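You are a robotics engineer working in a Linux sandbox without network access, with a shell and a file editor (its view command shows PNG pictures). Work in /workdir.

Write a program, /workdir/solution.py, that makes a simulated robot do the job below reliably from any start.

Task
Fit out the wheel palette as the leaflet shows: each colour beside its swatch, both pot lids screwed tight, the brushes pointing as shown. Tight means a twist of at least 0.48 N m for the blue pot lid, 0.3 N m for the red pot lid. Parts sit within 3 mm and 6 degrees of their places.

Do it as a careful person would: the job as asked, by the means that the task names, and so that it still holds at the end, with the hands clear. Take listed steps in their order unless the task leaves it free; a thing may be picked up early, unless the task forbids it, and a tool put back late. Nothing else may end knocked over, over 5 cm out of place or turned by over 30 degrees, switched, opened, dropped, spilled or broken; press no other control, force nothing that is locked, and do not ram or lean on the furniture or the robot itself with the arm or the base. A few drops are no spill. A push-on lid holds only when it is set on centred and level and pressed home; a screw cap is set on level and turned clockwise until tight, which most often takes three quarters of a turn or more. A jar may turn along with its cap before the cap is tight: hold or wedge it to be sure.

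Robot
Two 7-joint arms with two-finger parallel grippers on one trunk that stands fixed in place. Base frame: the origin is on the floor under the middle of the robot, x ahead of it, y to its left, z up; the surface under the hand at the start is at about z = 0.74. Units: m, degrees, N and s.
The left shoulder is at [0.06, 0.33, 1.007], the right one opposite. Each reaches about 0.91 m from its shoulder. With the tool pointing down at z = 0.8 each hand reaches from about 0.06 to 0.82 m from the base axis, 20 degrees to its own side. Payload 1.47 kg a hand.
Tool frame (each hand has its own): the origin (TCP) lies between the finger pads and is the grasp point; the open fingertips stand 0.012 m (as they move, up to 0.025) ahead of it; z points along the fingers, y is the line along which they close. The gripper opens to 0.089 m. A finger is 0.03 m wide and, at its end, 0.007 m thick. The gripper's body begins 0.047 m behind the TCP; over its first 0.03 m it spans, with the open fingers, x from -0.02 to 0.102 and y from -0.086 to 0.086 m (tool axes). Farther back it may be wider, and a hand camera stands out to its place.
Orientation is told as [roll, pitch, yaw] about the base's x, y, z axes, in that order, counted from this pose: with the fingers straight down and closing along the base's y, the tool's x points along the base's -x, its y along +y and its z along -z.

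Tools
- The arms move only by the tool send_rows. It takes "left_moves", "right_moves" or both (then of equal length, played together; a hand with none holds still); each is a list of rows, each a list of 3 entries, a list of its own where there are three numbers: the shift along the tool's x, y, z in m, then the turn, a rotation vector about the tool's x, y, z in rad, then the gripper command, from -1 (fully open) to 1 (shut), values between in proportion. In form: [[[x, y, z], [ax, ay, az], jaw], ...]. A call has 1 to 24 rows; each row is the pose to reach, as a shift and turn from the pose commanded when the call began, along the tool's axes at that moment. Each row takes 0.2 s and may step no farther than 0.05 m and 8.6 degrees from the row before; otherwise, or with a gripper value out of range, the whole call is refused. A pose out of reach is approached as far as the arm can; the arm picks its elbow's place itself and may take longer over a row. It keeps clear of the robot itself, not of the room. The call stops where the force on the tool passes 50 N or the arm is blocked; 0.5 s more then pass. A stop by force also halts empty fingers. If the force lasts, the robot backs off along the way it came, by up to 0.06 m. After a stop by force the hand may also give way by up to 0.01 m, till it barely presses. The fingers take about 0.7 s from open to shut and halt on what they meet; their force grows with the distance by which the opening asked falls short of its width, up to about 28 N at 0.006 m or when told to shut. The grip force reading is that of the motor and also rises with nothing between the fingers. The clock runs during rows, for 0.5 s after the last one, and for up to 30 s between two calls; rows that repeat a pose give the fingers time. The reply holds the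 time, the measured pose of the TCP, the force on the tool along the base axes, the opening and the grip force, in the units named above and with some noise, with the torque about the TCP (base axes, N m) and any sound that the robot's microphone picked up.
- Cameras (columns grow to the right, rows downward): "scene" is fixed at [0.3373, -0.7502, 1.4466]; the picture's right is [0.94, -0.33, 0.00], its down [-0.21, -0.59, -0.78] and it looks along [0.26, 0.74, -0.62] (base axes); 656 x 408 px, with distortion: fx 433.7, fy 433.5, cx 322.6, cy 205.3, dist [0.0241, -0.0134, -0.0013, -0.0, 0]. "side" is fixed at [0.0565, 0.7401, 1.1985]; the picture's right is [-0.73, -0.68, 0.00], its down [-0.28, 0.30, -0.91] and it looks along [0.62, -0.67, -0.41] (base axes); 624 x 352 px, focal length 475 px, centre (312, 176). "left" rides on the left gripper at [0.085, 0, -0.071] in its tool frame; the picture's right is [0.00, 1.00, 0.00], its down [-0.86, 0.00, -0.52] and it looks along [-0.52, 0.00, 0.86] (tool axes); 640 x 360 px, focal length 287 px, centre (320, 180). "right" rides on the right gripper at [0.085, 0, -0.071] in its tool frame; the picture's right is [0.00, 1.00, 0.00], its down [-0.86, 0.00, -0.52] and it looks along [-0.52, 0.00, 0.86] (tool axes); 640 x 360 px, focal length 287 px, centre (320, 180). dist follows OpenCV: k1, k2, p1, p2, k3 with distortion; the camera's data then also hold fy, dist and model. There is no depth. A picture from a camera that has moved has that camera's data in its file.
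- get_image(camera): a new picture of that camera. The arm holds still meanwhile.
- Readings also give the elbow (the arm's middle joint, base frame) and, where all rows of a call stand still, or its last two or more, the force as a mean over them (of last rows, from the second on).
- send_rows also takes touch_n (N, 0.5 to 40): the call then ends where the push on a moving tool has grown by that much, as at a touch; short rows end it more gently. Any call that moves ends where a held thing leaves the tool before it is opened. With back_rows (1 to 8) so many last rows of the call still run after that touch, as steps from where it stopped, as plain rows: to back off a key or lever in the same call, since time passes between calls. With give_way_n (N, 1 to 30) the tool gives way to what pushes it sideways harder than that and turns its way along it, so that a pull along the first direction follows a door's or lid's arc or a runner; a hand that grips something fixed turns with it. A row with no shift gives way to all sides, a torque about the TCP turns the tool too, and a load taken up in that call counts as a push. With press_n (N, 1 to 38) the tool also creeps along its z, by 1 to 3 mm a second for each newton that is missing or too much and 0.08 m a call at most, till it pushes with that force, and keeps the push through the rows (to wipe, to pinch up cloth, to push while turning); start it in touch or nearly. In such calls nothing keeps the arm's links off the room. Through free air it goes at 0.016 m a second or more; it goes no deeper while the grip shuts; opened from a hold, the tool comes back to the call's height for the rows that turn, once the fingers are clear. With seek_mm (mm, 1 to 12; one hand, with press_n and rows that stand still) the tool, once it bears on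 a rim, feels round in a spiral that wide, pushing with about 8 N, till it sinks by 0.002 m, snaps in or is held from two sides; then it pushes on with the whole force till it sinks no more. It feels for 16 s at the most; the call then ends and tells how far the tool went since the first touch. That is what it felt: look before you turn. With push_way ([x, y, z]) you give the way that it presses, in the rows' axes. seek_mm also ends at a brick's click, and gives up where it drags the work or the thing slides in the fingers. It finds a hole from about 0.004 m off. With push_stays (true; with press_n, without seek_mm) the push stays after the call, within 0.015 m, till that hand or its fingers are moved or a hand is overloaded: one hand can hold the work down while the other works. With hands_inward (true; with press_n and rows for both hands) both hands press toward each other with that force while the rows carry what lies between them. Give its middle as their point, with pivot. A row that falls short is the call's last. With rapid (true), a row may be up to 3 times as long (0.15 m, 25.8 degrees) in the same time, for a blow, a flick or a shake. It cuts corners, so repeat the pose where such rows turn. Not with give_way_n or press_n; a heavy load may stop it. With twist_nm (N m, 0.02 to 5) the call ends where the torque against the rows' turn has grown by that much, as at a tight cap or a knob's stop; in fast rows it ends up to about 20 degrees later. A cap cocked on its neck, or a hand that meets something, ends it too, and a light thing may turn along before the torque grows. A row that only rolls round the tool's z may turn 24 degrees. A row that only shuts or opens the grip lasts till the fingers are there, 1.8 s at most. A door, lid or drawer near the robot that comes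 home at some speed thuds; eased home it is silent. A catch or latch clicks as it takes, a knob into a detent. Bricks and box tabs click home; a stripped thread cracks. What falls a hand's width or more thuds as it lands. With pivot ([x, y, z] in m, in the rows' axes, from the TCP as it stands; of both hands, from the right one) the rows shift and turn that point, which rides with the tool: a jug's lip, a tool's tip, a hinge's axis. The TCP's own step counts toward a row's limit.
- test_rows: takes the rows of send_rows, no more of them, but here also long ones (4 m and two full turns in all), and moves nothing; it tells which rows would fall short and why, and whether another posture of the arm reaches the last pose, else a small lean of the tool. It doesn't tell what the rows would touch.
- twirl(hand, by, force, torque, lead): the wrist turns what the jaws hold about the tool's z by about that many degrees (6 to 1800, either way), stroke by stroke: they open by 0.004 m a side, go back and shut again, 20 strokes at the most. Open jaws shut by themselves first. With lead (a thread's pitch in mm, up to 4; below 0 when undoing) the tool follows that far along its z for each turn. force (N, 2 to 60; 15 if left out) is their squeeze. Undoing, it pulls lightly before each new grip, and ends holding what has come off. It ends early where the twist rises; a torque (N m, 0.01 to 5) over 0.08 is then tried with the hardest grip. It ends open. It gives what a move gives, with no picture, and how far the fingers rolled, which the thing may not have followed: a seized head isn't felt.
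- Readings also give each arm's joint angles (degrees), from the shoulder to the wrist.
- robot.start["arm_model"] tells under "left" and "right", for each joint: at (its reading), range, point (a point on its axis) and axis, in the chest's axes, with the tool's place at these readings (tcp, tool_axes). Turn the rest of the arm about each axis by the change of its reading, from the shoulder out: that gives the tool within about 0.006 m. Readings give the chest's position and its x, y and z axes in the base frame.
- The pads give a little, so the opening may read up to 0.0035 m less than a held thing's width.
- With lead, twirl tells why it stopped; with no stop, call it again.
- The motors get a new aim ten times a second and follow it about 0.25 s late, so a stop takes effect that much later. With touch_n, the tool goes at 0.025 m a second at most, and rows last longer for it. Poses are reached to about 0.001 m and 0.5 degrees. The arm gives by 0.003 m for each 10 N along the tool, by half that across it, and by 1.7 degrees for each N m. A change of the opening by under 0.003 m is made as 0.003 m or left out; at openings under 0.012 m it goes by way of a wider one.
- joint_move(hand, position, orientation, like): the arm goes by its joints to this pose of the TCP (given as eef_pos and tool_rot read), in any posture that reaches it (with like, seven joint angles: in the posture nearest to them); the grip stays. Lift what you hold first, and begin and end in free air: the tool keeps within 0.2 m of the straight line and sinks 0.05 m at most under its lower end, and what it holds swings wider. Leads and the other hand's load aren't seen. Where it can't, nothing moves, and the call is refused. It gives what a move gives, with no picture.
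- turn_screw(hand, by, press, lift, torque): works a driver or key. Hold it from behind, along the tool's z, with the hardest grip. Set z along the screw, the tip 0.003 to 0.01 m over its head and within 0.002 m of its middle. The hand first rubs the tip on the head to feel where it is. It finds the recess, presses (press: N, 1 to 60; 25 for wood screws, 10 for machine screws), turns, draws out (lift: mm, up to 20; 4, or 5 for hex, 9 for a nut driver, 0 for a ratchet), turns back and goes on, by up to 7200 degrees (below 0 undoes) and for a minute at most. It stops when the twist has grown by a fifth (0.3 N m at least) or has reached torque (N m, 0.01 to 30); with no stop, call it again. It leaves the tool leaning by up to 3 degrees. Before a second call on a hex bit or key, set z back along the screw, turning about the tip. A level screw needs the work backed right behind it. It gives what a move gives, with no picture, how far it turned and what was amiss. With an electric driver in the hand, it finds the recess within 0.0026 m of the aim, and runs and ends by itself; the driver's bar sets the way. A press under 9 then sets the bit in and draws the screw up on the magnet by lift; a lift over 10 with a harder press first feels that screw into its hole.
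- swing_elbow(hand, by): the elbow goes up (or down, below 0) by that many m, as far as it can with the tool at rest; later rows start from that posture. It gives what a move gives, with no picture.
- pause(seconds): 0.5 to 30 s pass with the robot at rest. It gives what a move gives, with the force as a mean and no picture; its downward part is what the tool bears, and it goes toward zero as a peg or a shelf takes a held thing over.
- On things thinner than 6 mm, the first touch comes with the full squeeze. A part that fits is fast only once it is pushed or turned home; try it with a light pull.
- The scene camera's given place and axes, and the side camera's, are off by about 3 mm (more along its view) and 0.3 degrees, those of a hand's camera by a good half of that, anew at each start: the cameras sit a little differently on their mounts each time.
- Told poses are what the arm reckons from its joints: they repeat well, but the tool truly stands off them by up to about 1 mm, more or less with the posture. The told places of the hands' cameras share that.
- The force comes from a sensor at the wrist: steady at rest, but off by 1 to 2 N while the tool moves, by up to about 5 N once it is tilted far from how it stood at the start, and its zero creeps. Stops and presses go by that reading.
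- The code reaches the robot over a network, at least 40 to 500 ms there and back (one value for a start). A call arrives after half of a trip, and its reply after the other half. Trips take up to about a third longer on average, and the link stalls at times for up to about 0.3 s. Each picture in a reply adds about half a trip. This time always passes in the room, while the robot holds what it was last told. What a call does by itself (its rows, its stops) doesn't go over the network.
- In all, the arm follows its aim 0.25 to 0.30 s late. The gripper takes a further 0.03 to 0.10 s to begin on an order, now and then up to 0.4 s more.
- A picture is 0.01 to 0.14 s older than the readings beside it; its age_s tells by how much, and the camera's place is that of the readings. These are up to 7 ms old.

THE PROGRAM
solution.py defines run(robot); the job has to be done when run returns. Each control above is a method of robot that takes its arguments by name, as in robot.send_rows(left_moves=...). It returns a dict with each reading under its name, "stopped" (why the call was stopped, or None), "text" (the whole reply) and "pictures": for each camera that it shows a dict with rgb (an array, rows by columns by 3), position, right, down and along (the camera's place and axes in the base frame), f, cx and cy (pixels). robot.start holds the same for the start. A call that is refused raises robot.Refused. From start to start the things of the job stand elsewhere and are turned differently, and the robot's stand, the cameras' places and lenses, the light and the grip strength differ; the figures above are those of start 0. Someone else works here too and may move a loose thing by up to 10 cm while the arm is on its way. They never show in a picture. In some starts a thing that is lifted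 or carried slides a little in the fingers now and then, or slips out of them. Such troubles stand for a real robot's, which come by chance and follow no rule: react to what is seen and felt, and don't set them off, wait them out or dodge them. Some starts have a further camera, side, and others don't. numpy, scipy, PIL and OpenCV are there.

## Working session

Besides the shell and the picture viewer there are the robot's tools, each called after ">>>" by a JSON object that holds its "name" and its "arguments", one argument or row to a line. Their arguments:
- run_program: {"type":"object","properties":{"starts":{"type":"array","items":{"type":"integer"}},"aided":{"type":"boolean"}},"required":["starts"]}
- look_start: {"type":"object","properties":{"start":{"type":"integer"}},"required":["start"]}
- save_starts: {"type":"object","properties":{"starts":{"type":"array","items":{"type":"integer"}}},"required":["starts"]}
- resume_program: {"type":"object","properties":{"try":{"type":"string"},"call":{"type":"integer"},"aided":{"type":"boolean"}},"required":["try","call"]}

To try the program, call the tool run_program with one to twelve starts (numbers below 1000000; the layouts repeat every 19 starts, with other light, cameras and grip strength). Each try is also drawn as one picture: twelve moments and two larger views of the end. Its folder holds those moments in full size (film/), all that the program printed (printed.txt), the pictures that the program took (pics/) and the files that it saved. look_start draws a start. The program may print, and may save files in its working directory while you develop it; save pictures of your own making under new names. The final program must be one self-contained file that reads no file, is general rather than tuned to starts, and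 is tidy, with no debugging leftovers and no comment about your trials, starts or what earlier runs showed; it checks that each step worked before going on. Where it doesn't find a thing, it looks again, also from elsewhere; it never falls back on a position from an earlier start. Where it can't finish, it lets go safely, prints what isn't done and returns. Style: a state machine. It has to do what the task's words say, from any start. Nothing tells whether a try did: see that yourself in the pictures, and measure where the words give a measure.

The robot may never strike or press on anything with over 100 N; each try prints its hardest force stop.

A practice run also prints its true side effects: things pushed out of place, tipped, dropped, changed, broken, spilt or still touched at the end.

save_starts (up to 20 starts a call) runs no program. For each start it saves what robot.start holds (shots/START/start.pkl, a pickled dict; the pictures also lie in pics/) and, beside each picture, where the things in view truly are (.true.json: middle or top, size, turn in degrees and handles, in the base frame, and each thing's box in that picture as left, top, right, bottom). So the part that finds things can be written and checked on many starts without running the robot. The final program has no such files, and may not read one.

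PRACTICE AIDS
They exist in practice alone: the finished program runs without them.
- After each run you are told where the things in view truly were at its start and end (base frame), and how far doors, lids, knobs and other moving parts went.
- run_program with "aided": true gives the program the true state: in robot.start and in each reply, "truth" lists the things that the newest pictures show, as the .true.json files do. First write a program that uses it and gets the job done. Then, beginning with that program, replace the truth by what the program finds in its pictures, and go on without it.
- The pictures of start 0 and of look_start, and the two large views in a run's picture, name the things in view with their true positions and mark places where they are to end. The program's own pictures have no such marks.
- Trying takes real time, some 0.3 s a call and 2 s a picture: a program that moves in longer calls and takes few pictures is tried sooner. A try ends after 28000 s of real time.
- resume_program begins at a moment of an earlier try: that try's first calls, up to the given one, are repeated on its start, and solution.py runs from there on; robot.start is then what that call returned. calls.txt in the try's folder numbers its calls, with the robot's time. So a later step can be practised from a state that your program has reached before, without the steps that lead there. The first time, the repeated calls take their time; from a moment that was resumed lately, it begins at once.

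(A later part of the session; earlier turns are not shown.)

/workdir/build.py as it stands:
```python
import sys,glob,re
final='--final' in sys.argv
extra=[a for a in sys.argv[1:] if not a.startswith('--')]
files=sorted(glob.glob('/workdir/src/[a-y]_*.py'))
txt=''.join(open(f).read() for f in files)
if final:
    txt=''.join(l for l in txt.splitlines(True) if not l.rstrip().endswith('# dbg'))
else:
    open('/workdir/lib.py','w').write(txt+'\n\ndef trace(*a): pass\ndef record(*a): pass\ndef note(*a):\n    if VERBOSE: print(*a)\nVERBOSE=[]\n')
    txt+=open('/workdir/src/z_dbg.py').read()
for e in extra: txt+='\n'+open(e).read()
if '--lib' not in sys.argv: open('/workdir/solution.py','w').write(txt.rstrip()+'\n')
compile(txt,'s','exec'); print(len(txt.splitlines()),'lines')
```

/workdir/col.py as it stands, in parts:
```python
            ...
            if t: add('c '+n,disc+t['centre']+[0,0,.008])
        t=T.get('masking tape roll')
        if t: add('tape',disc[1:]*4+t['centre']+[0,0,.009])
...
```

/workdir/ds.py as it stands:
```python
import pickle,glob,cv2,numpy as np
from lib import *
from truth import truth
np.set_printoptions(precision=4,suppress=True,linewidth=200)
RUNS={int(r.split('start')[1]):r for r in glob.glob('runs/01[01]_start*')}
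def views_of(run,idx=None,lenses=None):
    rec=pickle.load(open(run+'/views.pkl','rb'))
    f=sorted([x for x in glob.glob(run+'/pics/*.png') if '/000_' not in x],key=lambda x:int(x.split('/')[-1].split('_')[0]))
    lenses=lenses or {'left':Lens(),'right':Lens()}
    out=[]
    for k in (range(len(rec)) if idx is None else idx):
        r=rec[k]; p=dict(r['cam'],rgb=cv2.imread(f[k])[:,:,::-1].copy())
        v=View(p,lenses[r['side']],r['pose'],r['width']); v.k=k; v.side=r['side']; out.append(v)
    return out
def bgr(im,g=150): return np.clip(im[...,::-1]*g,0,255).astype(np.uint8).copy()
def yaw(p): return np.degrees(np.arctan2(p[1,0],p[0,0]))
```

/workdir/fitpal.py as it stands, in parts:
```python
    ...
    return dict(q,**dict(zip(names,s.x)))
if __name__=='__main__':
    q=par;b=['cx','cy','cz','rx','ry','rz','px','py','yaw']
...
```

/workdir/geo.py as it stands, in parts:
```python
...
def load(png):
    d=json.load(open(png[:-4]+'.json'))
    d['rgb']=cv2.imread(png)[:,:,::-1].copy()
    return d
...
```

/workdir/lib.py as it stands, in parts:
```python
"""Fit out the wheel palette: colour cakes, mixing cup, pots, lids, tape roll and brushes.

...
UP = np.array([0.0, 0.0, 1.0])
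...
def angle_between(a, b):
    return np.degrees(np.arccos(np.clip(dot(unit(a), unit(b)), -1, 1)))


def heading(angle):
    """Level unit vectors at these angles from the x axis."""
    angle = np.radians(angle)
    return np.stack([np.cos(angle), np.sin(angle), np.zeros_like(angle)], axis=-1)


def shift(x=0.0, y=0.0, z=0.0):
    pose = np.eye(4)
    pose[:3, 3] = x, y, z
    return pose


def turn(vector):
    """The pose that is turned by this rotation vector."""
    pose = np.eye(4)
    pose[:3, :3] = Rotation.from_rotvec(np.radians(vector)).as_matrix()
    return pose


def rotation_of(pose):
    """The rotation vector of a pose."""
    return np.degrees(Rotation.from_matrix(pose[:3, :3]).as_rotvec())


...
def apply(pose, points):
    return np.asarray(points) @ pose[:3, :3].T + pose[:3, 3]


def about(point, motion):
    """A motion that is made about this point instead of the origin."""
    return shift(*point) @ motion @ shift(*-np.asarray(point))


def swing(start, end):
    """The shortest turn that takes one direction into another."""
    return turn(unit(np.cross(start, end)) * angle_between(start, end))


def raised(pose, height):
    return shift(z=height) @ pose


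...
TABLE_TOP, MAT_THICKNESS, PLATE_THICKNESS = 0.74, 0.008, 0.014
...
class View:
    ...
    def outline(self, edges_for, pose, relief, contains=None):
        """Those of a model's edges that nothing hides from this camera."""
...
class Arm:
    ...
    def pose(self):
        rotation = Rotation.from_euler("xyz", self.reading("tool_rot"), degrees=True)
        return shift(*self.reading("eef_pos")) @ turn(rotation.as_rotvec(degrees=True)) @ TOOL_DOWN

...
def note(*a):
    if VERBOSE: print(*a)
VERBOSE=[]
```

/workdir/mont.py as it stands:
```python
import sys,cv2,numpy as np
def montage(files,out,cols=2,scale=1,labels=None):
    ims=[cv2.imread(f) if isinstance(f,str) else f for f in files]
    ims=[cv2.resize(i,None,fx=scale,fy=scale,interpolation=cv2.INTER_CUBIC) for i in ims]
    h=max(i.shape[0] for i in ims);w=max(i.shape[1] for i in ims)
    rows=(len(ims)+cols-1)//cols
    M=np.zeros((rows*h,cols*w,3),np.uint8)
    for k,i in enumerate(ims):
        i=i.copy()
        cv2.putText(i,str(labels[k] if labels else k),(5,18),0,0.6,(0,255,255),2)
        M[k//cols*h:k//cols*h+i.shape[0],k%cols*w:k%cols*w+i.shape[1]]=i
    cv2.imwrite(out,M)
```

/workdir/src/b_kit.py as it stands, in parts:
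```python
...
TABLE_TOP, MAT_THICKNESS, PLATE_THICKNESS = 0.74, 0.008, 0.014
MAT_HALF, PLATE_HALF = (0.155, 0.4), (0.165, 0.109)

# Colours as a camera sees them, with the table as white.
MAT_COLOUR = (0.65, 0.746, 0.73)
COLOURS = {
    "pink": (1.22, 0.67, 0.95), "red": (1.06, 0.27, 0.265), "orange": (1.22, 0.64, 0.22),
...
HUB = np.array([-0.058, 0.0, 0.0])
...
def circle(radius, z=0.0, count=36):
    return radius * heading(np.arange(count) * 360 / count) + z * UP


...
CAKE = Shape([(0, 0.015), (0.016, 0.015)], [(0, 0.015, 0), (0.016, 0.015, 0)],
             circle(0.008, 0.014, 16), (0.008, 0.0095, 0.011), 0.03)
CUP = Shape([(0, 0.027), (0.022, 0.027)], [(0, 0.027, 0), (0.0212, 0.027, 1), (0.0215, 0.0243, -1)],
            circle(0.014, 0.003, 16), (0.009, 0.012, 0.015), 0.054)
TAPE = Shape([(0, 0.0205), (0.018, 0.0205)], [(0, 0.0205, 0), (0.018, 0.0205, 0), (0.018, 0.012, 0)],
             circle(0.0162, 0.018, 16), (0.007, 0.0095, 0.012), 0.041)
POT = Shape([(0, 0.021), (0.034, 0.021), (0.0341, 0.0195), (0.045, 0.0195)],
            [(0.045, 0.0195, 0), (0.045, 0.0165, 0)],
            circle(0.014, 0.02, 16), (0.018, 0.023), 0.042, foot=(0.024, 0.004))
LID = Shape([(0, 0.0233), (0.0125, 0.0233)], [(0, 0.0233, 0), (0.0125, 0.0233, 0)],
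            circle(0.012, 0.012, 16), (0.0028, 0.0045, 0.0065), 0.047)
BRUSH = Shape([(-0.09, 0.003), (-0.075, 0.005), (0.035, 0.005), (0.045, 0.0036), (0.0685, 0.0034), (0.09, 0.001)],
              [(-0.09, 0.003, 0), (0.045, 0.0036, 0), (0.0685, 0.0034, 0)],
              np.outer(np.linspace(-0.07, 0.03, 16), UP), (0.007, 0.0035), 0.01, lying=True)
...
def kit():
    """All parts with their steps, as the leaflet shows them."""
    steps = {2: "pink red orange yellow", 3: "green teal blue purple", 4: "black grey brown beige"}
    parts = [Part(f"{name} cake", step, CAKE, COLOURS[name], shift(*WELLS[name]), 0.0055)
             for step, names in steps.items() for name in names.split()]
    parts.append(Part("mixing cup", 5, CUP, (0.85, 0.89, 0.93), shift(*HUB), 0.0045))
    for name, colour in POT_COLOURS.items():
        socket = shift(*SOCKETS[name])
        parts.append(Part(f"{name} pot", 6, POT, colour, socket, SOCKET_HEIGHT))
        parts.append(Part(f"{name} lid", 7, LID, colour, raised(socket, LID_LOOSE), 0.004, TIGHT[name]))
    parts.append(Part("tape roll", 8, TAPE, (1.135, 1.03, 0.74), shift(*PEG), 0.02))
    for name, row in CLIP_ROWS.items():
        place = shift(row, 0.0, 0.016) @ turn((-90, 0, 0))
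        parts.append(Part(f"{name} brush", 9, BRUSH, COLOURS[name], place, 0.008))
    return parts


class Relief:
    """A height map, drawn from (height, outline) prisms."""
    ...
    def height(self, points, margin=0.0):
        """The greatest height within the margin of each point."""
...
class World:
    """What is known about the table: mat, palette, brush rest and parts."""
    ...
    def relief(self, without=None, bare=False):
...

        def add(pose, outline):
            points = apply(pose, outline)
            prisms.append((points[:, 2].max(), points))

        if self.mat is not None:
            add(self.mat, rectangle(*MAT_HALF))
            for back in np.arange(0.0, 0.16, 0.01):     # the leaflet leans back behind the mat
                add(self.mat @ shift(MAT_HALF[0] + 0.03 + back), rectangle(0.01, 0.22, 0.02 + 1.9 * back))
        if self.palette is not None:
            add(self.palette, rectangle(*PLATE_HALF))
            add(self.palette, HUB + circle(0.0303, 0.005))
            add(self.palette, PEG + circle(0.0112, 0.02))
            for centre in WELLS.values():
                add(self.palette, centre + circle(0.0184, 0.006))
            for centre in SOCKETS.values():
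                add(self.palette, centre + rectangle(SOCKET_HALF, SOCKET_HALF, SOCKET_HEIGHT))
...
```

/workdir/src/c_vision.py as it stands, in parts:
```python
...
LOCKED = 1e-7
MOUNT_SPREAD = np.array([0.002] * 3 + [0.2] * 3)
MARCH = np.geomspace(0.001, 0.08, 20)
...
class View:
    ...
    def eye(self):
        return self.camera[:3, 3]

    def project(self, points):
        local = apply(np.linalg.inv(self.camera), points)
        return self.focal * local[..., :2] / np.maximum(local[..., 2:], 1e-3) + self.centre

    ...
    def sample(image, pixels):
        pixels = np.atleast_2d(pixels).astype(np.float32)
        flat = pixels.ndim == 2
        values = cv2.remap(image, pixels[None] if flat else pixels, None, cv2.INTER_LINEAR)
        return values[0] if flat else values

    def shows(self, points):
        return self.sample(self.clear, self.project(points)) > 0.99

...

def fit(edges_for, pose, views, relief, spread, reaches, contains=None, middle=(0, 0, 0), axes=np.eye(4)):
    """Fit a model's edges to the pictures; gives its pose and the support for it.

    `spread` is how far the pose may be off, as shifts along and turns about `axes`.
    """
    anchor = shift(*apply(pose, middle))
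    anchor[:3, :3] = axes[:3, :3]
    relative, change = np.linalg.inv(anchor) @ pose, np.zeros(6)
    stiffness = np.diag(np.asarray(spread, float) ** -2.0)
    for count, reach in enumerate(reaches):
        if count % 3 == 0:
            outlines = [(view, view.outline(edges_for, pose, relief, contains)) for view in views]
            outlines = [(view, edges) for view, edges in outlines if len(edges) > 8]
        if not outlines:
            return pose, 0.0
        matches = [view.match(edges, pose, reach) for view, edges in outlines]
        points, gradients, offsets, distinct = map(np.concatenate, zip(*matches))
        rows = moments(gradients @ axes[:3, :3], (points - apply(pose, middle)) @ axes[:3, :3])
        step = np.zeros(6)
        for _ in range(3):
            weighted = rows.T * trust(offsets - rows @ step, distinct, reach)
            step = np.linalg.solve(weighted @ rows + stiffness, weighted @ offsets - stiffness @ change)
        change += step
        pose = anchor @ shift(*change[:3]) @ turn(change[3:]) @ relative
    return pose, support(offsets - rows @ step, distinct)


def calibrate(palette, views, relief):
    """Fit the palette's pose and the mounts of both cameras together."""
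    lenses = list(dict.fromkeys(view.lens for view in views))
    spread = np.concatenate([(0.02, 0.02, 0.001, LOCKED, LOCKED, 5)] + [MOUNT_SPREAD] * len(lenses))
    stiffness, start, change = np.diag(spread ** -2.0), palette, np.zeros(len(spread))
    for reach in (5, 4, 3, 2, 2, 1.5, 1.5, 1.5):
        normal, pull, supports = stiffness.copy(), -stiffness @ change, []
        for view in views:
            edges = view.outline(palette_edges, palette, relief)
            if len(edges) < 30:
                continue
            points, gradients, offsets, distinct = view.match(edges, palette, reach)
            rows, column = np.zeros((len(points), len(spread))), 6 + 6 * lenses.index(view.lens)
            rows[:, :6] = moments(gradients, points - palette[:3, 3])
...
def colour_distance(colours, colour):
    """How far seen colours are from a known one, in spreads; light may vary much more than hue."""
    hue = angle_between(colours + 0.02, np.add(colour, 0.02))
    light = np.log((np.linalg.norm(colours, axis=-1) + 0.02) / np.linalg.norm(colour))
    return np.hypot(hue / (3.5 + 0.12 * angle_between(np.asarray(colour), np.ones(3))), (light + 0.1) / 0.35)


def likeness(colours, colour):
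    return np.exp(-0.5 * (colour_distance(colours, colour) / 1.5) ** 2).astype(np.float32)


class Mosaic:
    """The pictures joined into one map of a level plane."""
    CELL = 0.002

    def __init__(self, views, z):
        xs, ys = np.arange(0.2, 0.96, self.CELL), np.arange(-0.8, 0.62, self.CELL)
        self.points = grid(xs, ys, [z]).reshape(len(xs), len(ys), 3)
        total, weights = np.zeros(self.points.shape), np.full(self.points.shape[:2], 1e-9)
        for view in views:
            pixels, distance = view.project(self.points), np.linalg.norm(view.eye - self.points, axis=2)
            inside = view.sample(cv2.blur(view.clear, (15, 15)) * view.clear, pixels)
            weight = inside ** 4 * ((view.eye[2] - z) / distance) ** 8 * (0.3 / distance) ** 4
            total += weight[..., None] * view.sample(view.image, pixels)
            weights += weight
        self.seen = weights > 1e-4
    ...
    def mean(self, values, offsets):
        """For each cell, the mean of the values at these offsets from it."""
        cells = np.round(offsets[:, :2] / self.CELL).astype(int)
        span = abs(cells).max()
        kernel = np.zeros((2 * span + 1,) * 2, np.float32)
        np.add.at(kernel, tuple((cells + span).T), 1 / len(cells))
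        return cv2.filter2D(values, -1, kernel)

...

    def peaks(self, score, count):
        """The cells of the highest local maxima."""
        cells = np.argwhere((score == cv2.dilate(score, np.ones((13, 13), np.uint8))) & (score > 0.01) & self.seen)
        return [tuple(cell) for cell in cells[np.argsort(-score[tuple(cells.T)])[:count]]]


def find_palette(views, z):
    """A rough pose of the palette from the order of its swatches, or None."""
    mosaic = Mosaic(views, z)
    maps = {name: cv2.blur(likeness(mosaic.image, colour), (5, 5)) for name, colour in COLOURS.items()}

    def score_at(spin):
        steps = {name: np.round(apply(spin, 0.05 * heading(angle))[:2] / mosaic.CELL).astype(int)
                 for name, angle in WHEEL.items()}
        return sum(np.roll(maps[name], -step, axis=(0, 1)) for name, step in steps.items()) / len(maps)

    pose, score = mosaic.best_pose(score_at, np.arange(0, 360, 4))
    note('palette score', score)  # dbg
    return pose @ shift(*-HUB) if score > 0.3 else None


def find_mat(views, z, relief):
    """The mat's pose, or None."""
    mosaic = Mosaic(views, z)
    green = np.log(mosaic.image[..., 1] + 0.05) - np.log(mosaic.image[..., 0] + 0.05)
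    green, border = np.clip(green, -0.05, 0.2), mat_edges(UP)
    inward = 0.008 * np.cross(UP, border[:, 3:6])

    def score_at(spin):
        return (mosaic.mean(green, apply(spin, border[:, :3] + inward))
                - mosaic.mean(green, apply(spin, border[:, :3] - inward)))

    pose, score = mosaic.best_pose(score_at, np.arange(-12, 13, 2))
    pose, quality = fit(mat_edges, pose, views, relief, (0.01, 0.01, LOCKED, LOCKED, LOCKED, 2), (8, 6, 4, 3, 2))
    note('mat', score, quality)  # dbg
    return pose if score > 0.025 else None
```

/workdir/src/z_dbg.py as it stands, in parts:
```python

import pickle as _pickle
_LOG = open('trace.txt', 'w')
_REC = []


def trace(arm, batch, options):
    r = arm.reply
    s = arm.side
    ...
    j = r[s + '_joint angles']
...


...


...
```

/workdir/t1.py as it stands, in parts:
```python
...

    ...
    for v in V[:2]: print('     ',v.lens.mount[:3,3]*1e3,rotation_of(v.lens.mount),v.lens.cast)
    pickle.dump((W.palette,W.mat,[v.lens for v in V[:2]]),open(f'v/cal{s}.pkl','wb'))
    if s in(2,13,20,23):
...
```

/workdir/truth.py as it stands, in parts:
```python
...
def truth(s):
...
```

```bash
cd /workdir; python - <<'EOF'
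p='src/b_kit.py'; s=open(p).read()
s=s.replace("(0.155, 0.4)","(0.16, 0.395)").replace("MAT_COLOUR = (0.65, 0.746, 0.73)\n","").replace("MAT_HALF[0] + 0.03 + back","MAT_HALF[0] + 0.028 + back")
open(p,'w').write(s)
p='src/c_vision.py'; s=open(p).read()
s=s.replace("np.array([0.002] * 3 + [0.2] * 3)","(0.0015, 0.0015, 0.003, 0.15, 0.15, 0.15)")
s=s.replace("(0.02, 0.02, 0.001, LOCKED","(0.02, 0.02, 0.0005, LOCKED")
s=s.replace("for reach in (5, 4, 3, 2, 2, 1.5, 1.5, 1.5):","for reach in (10, 8, 7, 6, 5, 4, 3, 2, 2, 1.5, 1.5):")
s=s.replace('''    """A rough pose of the palette from the order of its swatches, or None."""''','''    """The palette's pose from the order of its swatches, or None."""''')
s=s.replace("def find_palette(views, z):","def find_palette(views, z):")
s=s.replace('''    return pose @ shift(*-HUB) if score > 0.3 else None
''','''    if score < 0.45:
        return None
    return fit(palette_edges, pose @ shift(*-HUB), views, Relief(0.0, []), on_level(0.01, 5), (8, 6, 5, 4, 3, 2))[0]
''')
s=s.replace("(0.01, 0.01, LOCKED, LOCKED, LOCKED, 2), (8, 6, 4, 3, 2))","on_level(0.01, 2), (8, 6, 4, 3, 2))")
s=s.replace('''def fit(edges_for''','''def on_level(slide, spin):
    """The spread of a pose that can only slide and spin on a level surface."""
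    return slide, slide, LOCKED, LOCKED, LOCKED, spin


def fit(edges_for''')
s+='''
def fit_part(shape, pose, views, relief, spread, reaches, axes=np.eye(4)):
    return fit(shape.edges, pose, views, relief, spread, reaches, shape.contains, shape.middle, axes)


def seen_colour(shape, pose, views):
    """The median colour of a part at this pose, or None if no picture shows it."""
    points = apply(pose, shape.skin)
    colours = np.vstack([view.sample(view.image, view.project(points))[view.shows(points)] for view in views])
    return np.median(colours, axis=0) if len(colours) > 3 else None


def best_views(views, point, count=4):
    """The pictures that show this point largest and from most nearly above."""
    showing = [view for view in views if view.shows(point + circle(0.012, count=4)).sum() > 2]
    return sorted(showing, key=lambda view: np.linalg.norm(view.eye - point) ** 2 / (view.eye - point)[2])[:count]


def tilt_of(shape, pose):
    """How far a part leans from the way in which it is fitted."""
    return abs(angle_between(pose[:3, 2], UP) - (90 if shape.lying else 0))


def levelled(shape, pose):
    axis = pose[:3, 2]
    return about(apply(pose, shape.middle), swing(axis, axis * (1, 1, 0) if shape.lying else UP)) @ pose


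def resting(shape, pose, floor):
    """This pose, moved up or down until its lowest point is at the floor's height."""
    return raised(pose, floor - apply(pose, shape.hull)[:, 2].min())


def seeds(part, mosaic, count):
    """Rough poses at which the mosaic has a blob of the part's colour and size."""
    shape, tones = part.shape, np.log(mosaic.image + 0.12)
    if shape.lying:
        like, side = likeness(mosaic.image, part.colour), np.array([0.012, 0.0, 0.0])
        spins = [turn(UP * yaw) @ turn((-90, 0, 0)) for yaw in range(0, 180, 6)]
        scores = np.array([mosaic.mean(like, apply(spin, shape.skin + 0.02 * UP))
                           - np.maximum(*(mosaic.mean(like, apply(spin, shape.skin + 0.02 * UP + way * side))
                                          for way in (1, -1))) for spin in spins])
        return [shift(*mosaic.points[cell]) @ spins[scores[:, cell[0], cell[1]].argmax()]
                for cell in mosaic.peaks(scores.max(axis=0), count)]
    inner = mosaic.mean(tones, np.vstack([shape.skin, circle(shape.radius - 0.004)]))
    around = circle(shape.radius + 0.006, count=48).reshape(8, 6, 3)
    contrast = np.sort([np.linalg.norm(inner - mosaic.mean(tones, arc), axis=2) for arc in around], axis=0)
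    score = contrast[1] * likeness(np.exp(inner) - 0.12, part.colour)
    if shape is CUP:
        grey, rim = tones.mean(axis=2), circle(0.0257, count=48).reshape(8, 6, 3)
        ridge = [mosaic.mean(grey, arc) - np.maximum(mosaic.mean(grey, 0.82 * arc), mosaic.mean(grey, 1.18 * arc))
                 for arc in rim]
        score = np.median(ridge, axis=0) * likeness(np.exp(inner) - 0.12, part.colour)
    return [shift(*mosaic.points[cell]) @ shift(*-shape.middle) for cell in mosaic.peaks(score, count)]

'''
open(p,'w').write(s)
EOF
python build.py --lib; python t1.py | grep -v '^      '; cat > t3.py <<'EOF'
from ds import *
import time
NAME={'mixing cup':'mixing cup','tape roll':'masking tape roll','blue pot':'blue water pot'}
for s,run in sorted(RUNS.items()):
    pal,mat,ls=pickle.load(open(f'v/cal{s}.pkl','rb'))
    V=views_of(run,lenses=dict(left=ls[0],right=ls[1])); W=World(); W.palette=pal; W.mat=mat; T=truth(s)
    t0=time.time(); M={}; out=[]
    for p in W.parts:
        z={CAKE:0.759,CUP:0.768,TAPE:0.762,POT:0.765,LID:0.759,BRUSH:0.772}[p.shape]
        if z not in M: M[z]=Mosaic(V,z)
        S=seeds(p,M[z],6)
        n=NAME.get(p.name,p.name.replace('cake','colour cake'))
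        if n in T:
            d=[np.linalg.norm(apply(q,p.shape.middle)[:2]-T[n]['centre'][:2])*1e3 for q in S]
            out.append(f'{p.name[:4]}:{np.argmin(d)}/{min(d):.0f}' if d else p.name+':none')
        else: out.append(f'{p.name}:'+str([np.round(q[:2,3],2).tolist() for q in S[:2]]).replace(' ',''))
    print(s,'%.1f'%(time.time()-t0),*out)
EOF
python t3.py
```

```text
807 lines
0 [0.623, 0.0, 0.765] [0.6247 0.     0.762 ] -90.0 [ 0.6235 -0.0005  0.762 ] -89.88 0.8 mat [ 0.6038 -0.0006] -0.0 t 0.5 1.2 2.2
2 [0.62, -0.197, 0.765] [ 0.6229 -0.1986  0.762 ] -89.8 [ 0.6205 -0.1965  0.7623] -89.51 0.77 mat [ 0.6007 -0.1974] 0.4 t 0.5 1.1 2.1
8 [0.648, -0.041, 0.765] [ 0.6483 -0.04    0.762 ] 86.3 [ 0.6483 -0.0409  0.762 ] 86.18 0.83 mat [ 0.6035 -0.05  ] 0.0 t 0.5 1.1 2.0
11 [0.673, 0.0, 0.765] [0.6734 0.0005 0.762 ] -89.9 [ 0.6731 -0.0001  0.762 ] -89.94 0.9 mat [ 0.6533 -0.0002] 0.1 t 0.4 1.1 1.9
12 [0.673, -0.15, 0.765] [ 0.6749 -0.1511  0.762 ] -90.4 [ 0.6731 -0.1509  0.7621] -90.08 0.7 mat [ 0.6534 -0.1517] -0.0 t 0.4 1.1 1.9
13 [0.623, -0.1, 0.765] [ 0.6209 -0.1006  0.762 ] -89.9 [ 0.6225 -0.1002  0.7619] -89.99 0.8 mat [ 0.6026 -0.1009] 0.0 t 0.5 1.1 1.9
16 [0.596, -0.115, 0.765] [ 0.5968 -0.1164  0.762 ] -175.5 [ 0.596  -0.1153  0.7621] -175.39 0.76 mat [ 0.6037 -0.1001] -0.2 t 0.5 1.1 2.0
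17 [0.673, -0.05, 0.765] [ 0.6734 -0.0514  0.762 ] -90.4 [ 0.6731 -0.0503  0.7619] -90.07 0.83 mat [ 0.6534 -0.0504] -0.0 t 0.5 1.1 2.0
20 [0.623, -0.05, 0.765] [ 0.6235 -0.0503  0.762 ] -90.2 [ 0.6232 -0.05    0.762 ] -90.0 0.78 mat [ 0.6041 -0.0503] 0.1 t 0.5 1.1 1.9
23 [0.623, -0.2, 0.765] [ 0.6259 -0.1986  0.762 ] -90.0 [ 0.6238 -0.1997  0.7622] -89.95 0.81 mat [ 0.6043 -0.2001] -0.1 t 0.4 1.0 1.7
28 [0.625, -0.105, 0.765] [ 0.6233 -0.1046  0.762 ] -90.0 [ 0.6254 -0.1053  0.7619] -90.01 0.76 mat [ 0.6058 -0.1055] -0.0 t 0.3 1.0 1.8
44 [0.626, 0.008, 0.765] [0.6279 0.0072 0.762 ] -89.9 [0.6263 0.0085 0.762 ] -90.14 0.81 mat [0.6064 0.0091] -0.3 t 0.5 1.1 1.9
0 10.3 pink:2/1 red :0/1 oran:0/5 yell:0/0 gree:0/3 teal:0/3 blue:0/2 purp:0/7 blac:2/3 grey:2/139 brow:4/2 beig:0/2 mixi:0/2 red pot:[[0.6,-0.21],[0.71,-0.29]] red lid:[[0.6,-0.21],[0.72,-0.29]] blue:2/12 blue lid:[[0.61,-0.3],[0.72,-0.21]] tape:0/1 red brush:[[0.51,-0.32],[0.63,-0.79]] black brush:[[0.55,-0.31],[0.23,-0.09]]
2 10.6 pink:0/2 red :0/2 oran:0/1 yell:0/4 gree:1/4 teal:0/2 blue:0/4 purp:1/6 blac:2/196 grey:3/271 brow:3/3 beig:1/1 mixi:0/3 red pot:[[0.64,-0.41],[0.72,-0.47]] red lid:[[0.64,-0.41],[0.72,-0.47]] blue:2/10 blue lid:[[0.65,-0.52],[0.74,-0.41]] tape:0/1 red brush:[[0.51,-0.52],[0.51,-0.51]] black brush:[[0.55,-0.51],[0.84,-0.37]]
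8 10.5 pink:0/1 red :0/6 oran:0/1 yell:0/1 gree:1/5 teal:0/1 blue:1/4 purp:1/3 blac:1/1 grey:5/301 brow:4/3 beig:0/1 mixi:0/1 red pot:[[0.74,-0.36],[0.62,-0.26]] red lid:[[0.62,-0.26],[0.72,-0.34]] blue:2/13 blue lid:[[0.64,-0.34],[0.71,-0.26]] tape:2/1 red brush:[[0.5,-0.36],[0.51,-0.37]] black brush:[[0.55,-0.36],[0.22,0.4]]
11 10.7 pink:2/1 red :0/3 oran:0/4 yell:0/1 gree:1/4 teal:0/4 blue:0/1 purp:0/3 blac:2/6 grey:2/191 brow:2/6 beig:4/6 mixi:0/1 red pot:[[0.8,-0.3],[0.76,-0.29]] red lid:[[0.77,-0.29],[0.69,-0.21]] blue:2/20 blue lid:[[0.69,-0.29],[0.77,-0.21]] tape:2/6 red brush:[[0.56,-0.32],[0.69,-0.79]] black brush:[[0.6,-0.32],[0.27,0.32]]
12 11.6 pink:2/3 red :0/7 oran:0/1 yell:0/3 gree:0/1 teal:0/1 blue:0/1 purp:1/1 blac:3/4 grey:3/209 brow:2/5 beig:0/1 mixi:0/0 red pot:[[0.67,-0.36],[0.8,-0.45]] red lid:[[0.68,-0.36],[0.77,-0.44]] blue:2/9 blue lid:[[0.67,-0.43],[0.77,-0.35]] tape:5/1 red brush:[[0.55,-0.48],[0.57,-0.2]] black brush:[[0.6,-0.46],[0.38,-0.76]]
13 11.2 pink:0/3 red :0/5 oran:0/3 yell:0/3 gree:0/1 teal:0/1 blue:0/1 purp:1/1 blac:5/3 grey:2/220 brow:3/2 beig:3/3 mixi:0/0 red pot:[[0.64,-0.31],[0.7,-0.38]] red lid:[[0.64,-0.31],[0.7,-0.38]] blue:3/11 blue lid:[[0.64,-0.39],[0.72,-0.3]] tape:4/438 red brush:[[0.5,-0.42],[0.51,-0.37]] black brush:[[0.55,-0.41],[0.65,-0.27]]
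16 10.5 pink:0/2 red :0/1 oran:0/1 yell:0/1 gree:0/6 teal:0/1 blue:0/1 purp:1/0 blac:4/2 grey:0/579 brow:3/0 beig:0/3 mixi:0/0 red pot:[[0.64,-0.31],[0.72,-0.38]] red lid:[[0.64,-0.31],[0.72,-0.39]] blue:2/11 blue lid:[[0.74,-0.33],[0.61,-0.42]] tape:0/362 red brush:[[0.5,-0.42],[0.85,-0.09]] black brush:[[0.55,-0.41],[0.76,-0.16]]
17 11.0 pink:2/1 red :0/2 oran:0/5 yell:0/1 gree:1/3 teal:0/1 blue:0/4 purp:1/4 blac:0/292 grey:2/256 brow:4/6 beig:0/2 mixi:0/1 red pot:[[0.66,-0.26],[0.8,-0.36]] red lid:[[0.66,-0.26],[0.77,-0.34]] blue:4/17 blue lid:[[0.67,-0.34],[0.76,-0.26]] tape:4/516 red brush:[[0.56,-0.37],[0.56,-0.32]] black brush:[[0.6,-0.36],[0.87,-0.06]]
20 10.8 pink:0/1 red :0/1 oran:0/2 yell:0/1 gree:0/7 teal:0/4 blue:0/1 purp:1/5 blac:3/3 grey:3/443 brow:5/1 beig:0/1 mixi:0/1 red pot:[[0.72,-0.33],[0.74,-0.35]] red lid:[[0.72,-0.33],[0.65,-0.27]] blue:2/6 blue lid:[[0.64,-0.34],[0.74,-0.27]] tape:3/314 red brush:[[0.51,-0.37],[0.51,-0.36]] black brush:[[0.55,-0.36],[0.21,0.37]]
23 11.1 pink:0/4 red :0/5 oran:0/3 yell:0/4 gree:1/0 teal:0/2 blue:0/6 purp:1/2 blac:1/12 grey:3/378 brow:3/1 beig:0/1 mixi:0/3 red pot:[[0.64,-0.41],[0.72,-0.47]] red lid:[[0.65,-0.42],[0.72,-0.48]] blue:2/4 blue lid:[[0.61,-0.48],[0.72,-0.41]] tape:4/2 red brush:[[0.5,-0.52],[0.71,-0.49]] black brush:[[0.55,-0.51],[0.22,0.02]]
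28 10.7 pink:0/2 red :0/8 oran:0/4 yell:0/3 gree:1/2 teal:0/2 blue:0/3 purp:1/1 blac:3/3 grey:3/452 brow:3/1 beig:1/1 mixi:0/1 red pot:[[0.65,-0.31],[0.72,-0.39]] red lid:[[0.66,-0.31],[0.72,-0.39]] blue:2/13 blue lid:[[0.64,-0.39],[0.74,-0.33]] tape:0/2 red brush:[[0.51,-0.44],[0.51,-0.41]] black brush:[[0.55,-0.41],[0.44,0.24]]
44 11.1 pink:0/2 red :0/2 oran:0/2 yell:0/2 gree:1/2 teal:0/3 blue:0/2 purp:0/4 blac:3/2 grey:2/436 brow:4/3 beig:1/2 mixi:0/1 red pot:[[0.64,-0.2],[0.72,-0.28]] red lid:[[0.64,-0.2],[0.72,-0.28]] blue:1/11 blue lid:[[0.63,-0.32],[0.72,-0.2]] tape:5/1 red brush:[[0.51,-0.3],[0.51,-0.31]] black brush:[[0.55,-0.3],[0.22,0.39]]
```

```bash
cd /workdir; python - <<'EOF'
p='src/c_vision.py'; s=open(p).read()
s=s[:s.index('def seeds(part')]
s=s.replace('''    """The pictures joined into one map of a level plane."""
    CELL = 0.002

    def __init__(self, views, z):
        xs, ys = np.arange(0.2, 0.96, self.CELL), np.arange(-0.8, 0.62, self.CELL)
''','''    """The pictures joined into one map of a level plane."""
    CELL = 0.002

    def __init__(self, views, z, low=(0.2, -0.8), high=(0.96, 0.62)):
        xs, ys = (np.arange(first, last, self.CELL) for first, last in zip(low, high))
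''')
s=s.replace('''    def peaks(self, score, count):
        """The cells of the highest local maxima."""
        cells = np.argwhere((score == cv2.dilate(score, np.ones((13, 13), np.uint8))) & (score > 0.01) & self.seen)
''','''    def peaks(self, score, allowed, count):
        """The cells of the highest local maxima."""
        score = (score * (allowed & self.seen)).astype(np.float32)
        cells = np.argwhere((score == cv2.dilate(score, np.ones((13, 13), np.uint8))) & (score > 0.01))
''')
s+='''def blob_seeds(part, mosaic, allowed):
    """Rough poses at which the mosaic has a round blob of the part's colour and size."""
    shape, tones = part.shape, np.log(mosaic.image + 0.12)
    inner = mosaic.mean(tones, np.vstack([shape.skin, circle(shape.radius - 0.004)]))
    if shape is CUP:
        grey = tones.mean(axis=2)
        contrast = np.median([mosaic.mean(grey, arc) - np.maximum(*(mosaic.mean(grey, k * arc) for k in (0.82, 1.18)))
                              for arc in circle(0.0257, count=48).reshape(8, 6, 3)], axis=0)
    else:
        contrast = np.sort([np.linalg.norm(inner - mosaic.mean(tones, arc), axis=2)
                            for arc in circle(shape.radius + 0.006, count=36).reshape(6, 6, 3)], axis=0)[1]
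    score = contrast * likeness(np.exp(inner) - 0.12, part.colour)
    return [shift(*mosaic.points[cell] - shape.middle) for cell in mosaic.peaks(score, allowed, 6)]


def bar_seeds(part, mosaic, allowed):
    """Rough poses of a brush, both ways round, from a bar of its handle's colour."""
    like, handle = likeness(mosaic.image, part.colour), np.outer(np.linspace(-0.064, 0.064, 33), UP)
    spins = [turn(UP * yaw) @ turn((-90, 0, 0)) for yaw in range(0, 180, 4)]

    def score(spin):
        beside = [mosaic.mean(like, apply(spin, handle + (across, 0, 0))) for across in (-0.012, 0.012)]
        return mosaic.mean(like, apply(spin, handle)) - np.maximum(*beside)

    scores = np.array([score(spin) for spin in spins])
    return [shift(*mosaic.points[cell]) @ spins[scores[(..., *cell)].argmax()] @ turn((0, way, 0)) @ shift(z=0.0225)
            for cell in mosaic.peaks(scores.max(axis=0), allowed, 2) for way in (0, 180)]


def match_part(part, seed, views, relief, floor):
    """Fit a part near a rough pose, level or else leaning; gives its pose and a score up to 1."""
    shape, middle = part.shape, apply(seed, part.shape.middle)
    views = best_views(views, middle)
    spin = 25 if shape.foot or shape.lying else LOCKED
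    free = (0.01, 0.01, 0.005, 15, 15, spin)

    def attempt(pose, spread, reaches=(7, 6, 4, 3, 2, 1.5)):
        pose, quality = fit_part(shape, pose, views, relief, spread, reaches)
        colour = seen_colour(shape, pose, views)
        return pose, 0.0 if colour is None else quality * float(likeness(colour, part.colour)) ** 0.3

    def best(attempts):
        return max(attempts, key=lambda result: result[1])

    if shape.lying:
        return best(attempt(seed @ shift(z=along), (0.01, 0.01, 0.01, 3, 3, 5)) for along in (-0.008, 0.0, 0.008))
    ground = floor.height(middle + np.vstack([np.zeros(3), circle(shape.radius, count=12)]))
    level = levelled(shape, seed)
    starts = [resting(shape, level @ turn(UP * yaw), height)
              for height in {np.median(ground), ground.min()} for yaw in ((0, 30, 60) if shape.foot else (0,))]
    flat = best(attempt(start, on_level(0.01, spin)) for start in starts)
    if flat[1] > 0.62 and np.ptp(ground) < 0.002:
        return flat
    leans = [rotation_of(seed @ np.linalg.inv(level)), *25 * heading(np.arange(0, 360, 60))]
    if flat[1] < 0.5:
        leans += [*90 * heading(np.arange(0, 360, 45))]
    base = flat[0] if flat[1] > 0.3 else level
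    leaning = best(attempt(resting(shape, about(apply(base, shape.middle), turn(lean)) @ base, ground.min()), free)
                   for lean in leans)
    return leaning if leaning[1] > flat[1] + 0.04 and tilt_of(shape, leaning[0]) > 4 else flat


def find_part(world, part, views, low, high, on_plate):
    """The best match for a part within a rectangle of the table; gives a pose or None."""
    shape, relief, floor = part.shape, world.relief(without=part), world.relief(bare=True)
    height = {CUP: 0.028, BRUSH: 0.032, POT: 0.024}.get(shape, 0.019) + PLATE_THICKNESS * on_plate * (not shape.lying)
    mosaic = Mosaic(views, world.table + height, low, high)
    ground = floor.height(mosaic.points) - world.table
    allowed = (relief.height(mosaic.points) <= floor.height(mosaic.points)) & (ground < 0.045)
    if not on_plate:
        allowed &= ground < MAT_THICKNESS + 0.007
    found, score = None, 0.35
    for seed in (bar_seeds if shape.lying else blob_seeds)(part, mosaic, allowed):
        pose, quality = match_part(part, seed, views, relief, floor)
        note('   seed', part.name, np.round(seed[:3, 3], 3), np.round(pose[:3, 3], 4), round(tilt_of(shape, pose)), round(quality, 2))  # dbg
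        if quality > score and is_likeliest(world, part, pose, views):
            found, score = pose, quality
        if score > 0.6 and not shape.lying:
            break
    part.score = score  # dbg
    return found


def is_likeliest(world, part, pose, views):
    """Whether no other part of the same shape has a colour nearer to that seen at this pose."""
    colour = seen_colour(part.shape, pose, best_views(views, apply(pose, part.shape.middle)))
    rivals = [other for other in world.parts if other.shape is part.shape]
    return colour is not None and min(rivals, key=lambda other: colour_distance(colour, other.colour)) is part

'''
open(p,'w').write(s)
EOF
python build.py --lib; cat > t3.py <<'EOF'
from ds import *
import time,sys,lib
if len(sys.argv)>1: lib.VERBOSE.append(1)
NAME={'mixing cup':'mixing cup','tape roll':'masking tape roll','blue pot':'blue water pot'}
def one(s):
    run=RUNS[s]
    pal,mat,ls=pickle.load(open(f'v/cal{s}.pkl','rb'))
    V=views_of(run,lenses=dict(left=ls[0],right=ls[1])); W=World(); W.palette=pal; W.mat=mat; T=truth(s)
    t0=time.time(); out=[]
    for p in sorted(W.parts,key=lambda p:-angle_between(np.array(p.colour),np.ones(3))):
        p.pose=find_part(W,p,V,mat[:2,3]-(0.34,0.5),mat[:2,3]+(0.24,0.5),False)
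        n=NAME.get(p.name,p.name.replace('cake','colour cake'))
        if p.pose is None: out.append(f'!!{p.name}:NONE'); continue
        if n in T:
            d=(p.middle-T[n]['centre'])*1e3; tl=tilt_of(p.shape,p.pose)
            bad='!!' if np.linalg.norm(d)>2 or abs(tl-T[n]['tilt'])>5 else ''
            out.append(f"{bad}{p.name[:4]}:{p.score:.2f}/{np.linalg.norm(d):.1f}"+(f"/t{tl:.0f}v{T[n]['tilt']}" if tl>0.5 or T[n]['tilt'] else ''))
        else: out.append(f'{p.name}:{p.score:.2f}'+str(np.round(p.middle,4).tolist()).replace(' ','')+(f'{np.round(p.pose[:3,2],2)}' if p.shape.lying else f'y{yaw(p.pose)%90:.1f}' if p.shape.foot else ''))
    pickle.dump(W,open(f'v/world{s}.pkl','wb'))
    return ' '.join([str(s),'%.1fs'%(time.time()-t0),*out])
if __name__=='__main__':
    from multiprocessing import Pool
    cv2.setNumThreads(1)
    for r in Pool(2).imap(one,[int(a) for a in sys.argv[1:]] or sorted(RUNS)): print(r)
EOF
export OMP_NUM_THREADS=1 OPENBLAS_NUM_THREADS=1; python t3.py
```

```text
875 lines
0 20.8s red pot:0.36[0.7187,-0.2826,0.7796]y50.3 red lid:0.69[0.6023,-0.2088,0.7543] !!red :0.74/574.3/t85v0 red brush:0.60[0.5059,-0.2952,0.7706][-0.    1.    0.02] blue:0.64/1.1 !!oran:0.68/2.0/t31v28 !!blue:0.41/5.7/t18v0 blue lid:0.75[0.6142,-0.2941,0.7543] !!yell:0.70/6.9/t26v0 gree:0.68/1.2 teal:0.65/1.2 purp:0.71/0.9/t25v24 !!brow:0.76/500.5/t32v0 pink:0.63/0.9 beig:0.66/0.8 tape:0.64/0.7 mixi:0.53/1.5 blac:0.63/0.9 black brush:0.67[0.5501,-0.2951,0.7709][-0.    1.    0.01] grey:0.68/1.0
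2 21.8s red pot:0.36[0.5096,-0.4698,0.7787]y56.0 red lid:0.75[0.6417,-0.4088,0.7545] red :0.79/1.2 red brush:0.64[0.5055,-0.4922,0.772][-0.01  1.    0.01] blue:0.71/0.8 oran:0.70/1.4/t28v27 !!blue:0.40/10.3/t100v0 blue lid:0.75[0.653,-0.5202,0.7545] yell:0.69/1.0 gree:0.68/1.0 teal:0.74/1.5 purp:0.70/1.5 brow:0.80/1.3 pink:0.84/0.6 beig:0.74/1.7 tape:0.81/1.4/t21v22 mixi:0.46/1.8 blac:0.73/0.8 black brush:0.67[0.5495,-0.4919,0.772][-0.01  1.    0.  ] !!grey:0.50/767.2/t51v0
8 27.2s red pot:0.35[0.7206,-0.3399,0.7705]y0.5 red lid:0.76[0.6231,-0.2606,0.7542] red :0.67/0.5/t28v23 red brush:0.62[0.5058,-0.3449,0.7706][0.   1.   0.01] blue:0.74/0.7/t23v21 oran:0.68/0.4 !!blue:0.41/5.1 blue lid:0.76[0.6432,-0.3396,0.7542] yell:0.70/0.4 gree:0.73/0.5/t26v25 teal:0.68/0.2 purp:0.75/0.4 brow:0.74/0.6 pink:0.77/0.7/t30v30 beig:0.76/0.6 tape:0.80/1.1/t13v13 mixi:0.74/0.9 blac:0.63/1.1 black brush:0.68[0.55,-0.345,0.7706][-0.    1.    0.01] !!grey cake:NONE
11 17.0s red pot:0.40[0.7734,-0.2907,0.7705]y89.6 red lid:0.74[0.693,-0.2127,0.7543] red :0.73/0.5 red brush:0.70[0.5559,-0.2949,0.7705][-0.    1.    0.01] blue:0.78/0.1 oran:0.71/0.1 !!blue:0.45/10.7/t92v0 blue lid:0.79[0.693,-0.2898,0.7543] yell:0.60/0.6 gree:0.76/1.0/t26v24 teal:0.73/0.1 purp:0.78/0.4 brow:0.76/0.9 pink:0.78/0.4 beig:0.73/1.9/t20v20 tape:0.79/0.3 mixi:0.70/0.9 blac:0.72/0.4 black brush:0.73[0.6001,-0.295,0.7708][-0.  1.  0.] grey:0.69/0.2
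12 23.1s red pot:0.37[0.7756,-0.4346,0.7767]y1.3 red lid:0.65[0.6755,-0.3588,0.7544] !!red :0.64/6.4/t31v27 red brush:0.55[0.5556,-0.4456,0.7713][-0.    1.    0.02] blue:0.70/1.1 !!oran:0.63/3.1/t4v0 !!blue:0.36/16.7/t96v0 blue lid:0.67[0.6739,-0.4369,0.7544] !!yell:0.64/6.9/t8v25 gree:0.64/1.1 teal:0.57/1.0 purp:0.62/1.1 brow:0.68/0.8 pink:0.78/1.4/t22v22 beig:0.65/0.9 tape:0.55/1.2 !!mixi:0.59/2.1/t15v15 blac:0.61/1.3 black brush:0.58[0.5997,-0.4452,0.7721][-0.    1.    0.01] grey:0.60/1.2
13 21.1s red pot:0.47[0.7109,-0.3852,0.7704]y60.1 red lid:0.72[0.6426,-0.313,0.7542] red :0.65/1.2/t27v24 red brush:0.57[0.505,-0.3956,0.7707][-0.    1.    0.01] blue:0.73/0.7 !!oran:0.68/5.3/t28v0 !!blue:0.35/3.2 blue lid:0.74[0.6423,-0.3908,0.7542] yell:0.57/1.0 gree:0.59/1.3 teal:0.65/0.9 purp:0.71/0.5 brow:0.68/0.6 pink:0.66/1.0 beig:0.71/0.5 tape:0.73/1.4/t17v18 mixi:0.59/0.9 blac:0.64/0.6 black brush:0.60[0.5491,-0.3953,0.771][-0.    1.    0.01] !!grey cake:NONE
16 18.1s red pot:0.52[0.726,-0.3892,0.772]y31.7 red lid:0.70[0.6429,-0.3137,0.7543] red :0.67/0.6 red brush:0.57[0.5043,-0.3952,0.7716][0.01 1.   0.01] blue:0.72/0.6 oran:0.69/0.8 !!blue:0.47/1.4/t7v0 blue lid:0.79[0.612,-0.4243,0.7543] !!yell:0.63/1.2/t11v0 gree:0.53/0.3 teal:0.62/0.5 purp:0.69/1.2 brow:0.69/0.7 pink:0.75/1.2/t22v23 beig:0.73/1.0 !!tape:0.66/2.3 mixi:0.69/0.9 blac:0.67/0.9 black brush:0.64[0.5489,-0.3955,0.7709][-0.    1.    0.01] !!grey cake:NONE
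17 18.2s red pot:0.36[0.5637,-0.3262,0.7835]y6.3 red lid:0.71[0.6566,-0.2594,0.7542] red :0.71/0.6 red brush:0.67[0.5553,-0.3453,0.7707][-0.    1.    0.01] blue:0.77/0.4 oran:0.69/1.1/t24v23 !!blue:0.39/19.9/t90v0 blue lid:0.80[0.6665,-0.3453,0.7542] !!yell:0.69/3.8/t17v0 gree:0.75/0.5 teal:0.71/0.2 purp:0.76/0.4 brow:0.67/0.6 pink:0.78/0.4/t24v25 beig:0.72/0.5 tape:0.84/1.4 mixi:0.81/1.0/t20v20 blac:0.71/0.6 black brush:0.68[0.5992,-0.3429,0.7713][-0.    1.    0.01] !!grey cake:NONE
20 24.0s !!red pot:NONE red lid:0.73[0.6433,-0.2625,0.7542] red :0.64/1.1 red brush:0.57[0.505,-0.3395,0.7714][0. 1. 0.] blue:0.71/0.7 !!oran:0.68/2.4/t30v27 !!blue:0.40/3.0 blue lid:0.75[0.6428,-0.3394,0.7542] yell:0.63/0.5 gree:0.58/1.0 teal:0.65/1.2 purp:0.67/1.2 brow:0.70/0.8 pink:0.78/1.0/t23v24 beig:0.73/1.5 tape:0.76/1.5/t12v13 mixi:0.76/0.5 blac:0.60/1.5/t27v29 black brush:0.66[0.5496,-0.3447,0.7706][-0.    1.    0.01] !!grey:0.38/509.2/t101v0
23 17.3s red pot:0.38[0.7187,-0.4843,0.78]y57.2 red lid:0.72[0.6434,-0.4135,0.7544] red :0.70/1.6/t25v24 red brush:0.59[0.5058,-0.4949,0.7709][-0.    1.    0.02] blue:0.70/1.1 oran:0.77/0.9 !!blue pot:NONE blue lid:0.71[0.6147,-0.4812,0.7544] yell:0.72/1.2 gree:0.76/0.9 teal:0.69/1.1 purp:0.77/1.9 brow:0.80/1.1 pink:0.77/1.0 beig:0.83/1.3 tape:0.68/1.7 !!mixi:0.51/2.0 blac:0.72/0.9 black brush:0.65[0.5502,-0.495,0.7714][-0.    1.    0.01] !!grey cake:NONE
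28 18.7s red pot:0.59[0.7312,-0.3972,0.7704]y89.9 red lid:0.80[0.6566,-0.3128,0.7542] red :0.69/0.8/t29v26 red brush:0.54[0.508,-0.4002,0.771][-0.01  1.    0.01] blue:0.74/0.7 oran:0.69/1.4/t26v25 !!blue:0.50/0.6/t6v0 blue lid:0.74[0.6453,-0.3952,0.7542] yell:0.63/2.0/t30v27 gree:0.68/1.0 teal:0.70/1.2 purp:0.69/0.7 brow:0.72/0.9 pink:0.73/0.5 beig:0.74/1.2 tape:0.70/0.8 mixi:0.69/0.9 blac:0.65/0.9 black brush:0.67[0.5519,-0.4003,0.7713][-0.    1.    0.01] !!grey:0.36/769.9/t38v0
44 20.2s red pot:0.40[0.7306,-0.2791,0.7705]y2.5 red lid:0.62[0.6447,-0.2033,0.7542] red :0.65/1.1 red brush:0.51[0.5072,-0.2851,0.7702][0.   1.   0.01] blue:0.72/1.4 oran:0.66/1.1 !!blue:0.40/7.8/t21v0 blue lid:0.67[0.6252,-0.3243,0.7542] !!yell:0.76/5.6/t32v0 gree:0.72/0.5 teal:0.63/0.9 purp:0.69/0.7 brow:0.71/1.3 pink:0.73/0.7 beig:0.75/1.6 tape:0.70/0.9/t13v14 mixi:0.59/0.6 blac:0.70/0.3 black brush:0.57[0.5514,-0.2855,0.7706][0.   1.   0.01] !!grey:0.39/639.4/t30v0
```

```bash
cd /workdir; cat >> ds.py <<'EOF'
def overlay(v,shape,pose,relief,size=110,zoom=3,g=170):
    c=v.project(apply(pose,shape.middle))
    im=cv2.getRectSubPix(bgr(v.image,g),(size,size),tuple(map(float,c))); im=cv2.resize(im,None,fx=zoom,fy=zoom,interpolation=cv2.INTER_CUBIC)
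    e=v.outline(shape.edges,pose,relief,shape.contains)
    for q in v.project(apply(pose,e[:,:3])):
        q=(q-c+(size-1)/2+0.5)*zoom-0.5; cv2.circle(im,tuple(np.round(q*8).astype(int)),8,(0,255,0),-1,cv2.LINE_AA,3)
    return im
def setup(s):
    pal,mat,ls=pickle.load(open(f'v/cal{s}.pkl','rb'))
    V=views_of(RUNS[s],lenses=dict(left=ls[0],right=ls[1])); W=World(); W.palette=pal; W.mat=mat
    return V,W,truth(s),{p.name:p for p in W.parts}
EOF
python - <<'EOF'
from ds import *
import mont
ims=[]
for s in (0,11):
    V,W,T,P=setup(s); rel=W.relief()
    t=T['blue water pot']; pose=shift(*t['centre'][:2],0.748)
    for v in best_views(V,np.array(t['centre']),3): ims.append(overlay(v,POT,pose,rel,100,3))
    t=T['grey colour cake']; pose=shift(*t['centre'][:2],0.748)
    for v in best_views(V,np.array(t['centre']),1): ims.append(overlay(v,CAKE,pose,rel,60,5))
    for x in(0.505,0.55):
        pose=shift(x+(s==11)*0.05,-0.295,0.771)@turn((-90,0,0))
        for v in best_views(V,pose[:3,3]+(0,0.06,0),1): ims.append(overlay(v,BRUSH,pose,rel,200,1.5))
for s in (8,13,16,17,20,23):
    V,W,T,P=setup(s); rel=W.relief()
    t=T['grey colour cake']; pose=shift(*t['centre'][:2],0.748)
    for v in best_views(V,np.array(t['centre']),1): ims.append(overlay(v,CAKE,pose,rel,60,5))
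    print(s,seen_colour(CAKE,pose,best_views(V,np.array(t['centre']))))
mont.montage(ims,'v/m.png',cols=6)
EOF
python t3.py 8 | grep -E "grey|pot"
```

```text
8 [0.8082 0.8286 0.8774]
13 [0.7993 0.8302 0.8856]
16 [0.7085 0.7385 0.7758]
17 [0.8452 0.8606 0.9118]
20 [0.7457 0.8044 0.8854]
23 [0.6766 0.7026 0.735 ]
   seed red pot [ 0.716 -0.336  0.741] [ 0.7206 -0.3399  0.748 ] 0 0.35
   seed red pot [ 0.748 -0.354  0.741] [ 0.7439 -0.3529  0.74  ] 0 0.24
   seed red pot [ 0.626 -0.26   0.741] [ 0.6247 -0.2631  0.748 ] 0 0.27
   seed red pot [0.766 0.332 0.741] [0.7573 0.3304 0.74  ] 0 0.13
   seed red pot [ 0.5   -0.404  0.741] [ 0.5279 -0.4008  0.7764] 105 0.31
   seed red pot [0.754 0.206 0.741] [0.7505 0.2056 0.74  ] 0 0.07
   seed blue pot [ 0.642 -0.338  0.741] [ 0.6429 -0.3419  0.748 ] 0 0.24
   seed blue pot [ 0.712 -0.266  0.741] [ 0.7127 -0.2642  0.748 ] 0 0.27
   seed blue pot [ 0.736 -0.274  0.741] [ 0.7306 -0.2674  0.748 ] 0 0.41
   seed blue pot [ 0.74  -0.256  0.741] [ 0.7383 -0.2814  0.77  ] 95 0.31
   seed blue pot [0.698 0.338 0.741] [0.6973 0.3398 0.74  ] 0 0.12
   seed blue pot [0.68  0.36  0.741] [0.6887 0.3575 0.74  ] 0 0.1
   seed grey cake [0.39  0.116 0.751] [0.38   0.1228 0.7463] 28 0.21
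   seed grey cake [0.37  0.106 0.751] [0.3752 0.1106 0.7439] 39 0.2
   seed grey cake [ 0.72  -0.214  0.751] [ 0.7134 -0.2222  0.7607] 90 0.28
   seed grey cake [0.576 0.132 0.751] [0.5763 0.1483 0.7596] 109 0.26
   seed grey cake [0.358 0.122 0.751] [0.369  0.1218 0.7507] 92 0.23
   seed grey cake [0.37  0.138 0.751] [0.3685 0.1277 0.7477] 95 0.24
8 17.7s red pot:0.35[0.7206,-0.3399,0.7705]y0.5 red lid:0.76[0.6231,-0.2606,0.7542] red :0.67/0.5/t28v23 red brush:0.62[0.5058,-0.3449,0.7706][0.   1.   0.01] blue:0.74/0.7/t23v21 oran:0.68/0.4 !!blue:0.41/5.1 blue lid:0.76[0.6432,-0.3396,0.7542] yell:0.70/0.4 gree:0.73/0.5/t26v25 teal:0.68/0.2 purp:0.75/0.4 brow:0.74/0.6 pink:0.77/0.7/t30v30 beig:0.76/0.6 tape:0.80/1.1/t13v13 mixi:0.74/0.9 blac:0.63/1.1 black brush:0.68[0.55,-0.345,0.7706][-0.    1.    0.01] !!grey cake:NONE
```

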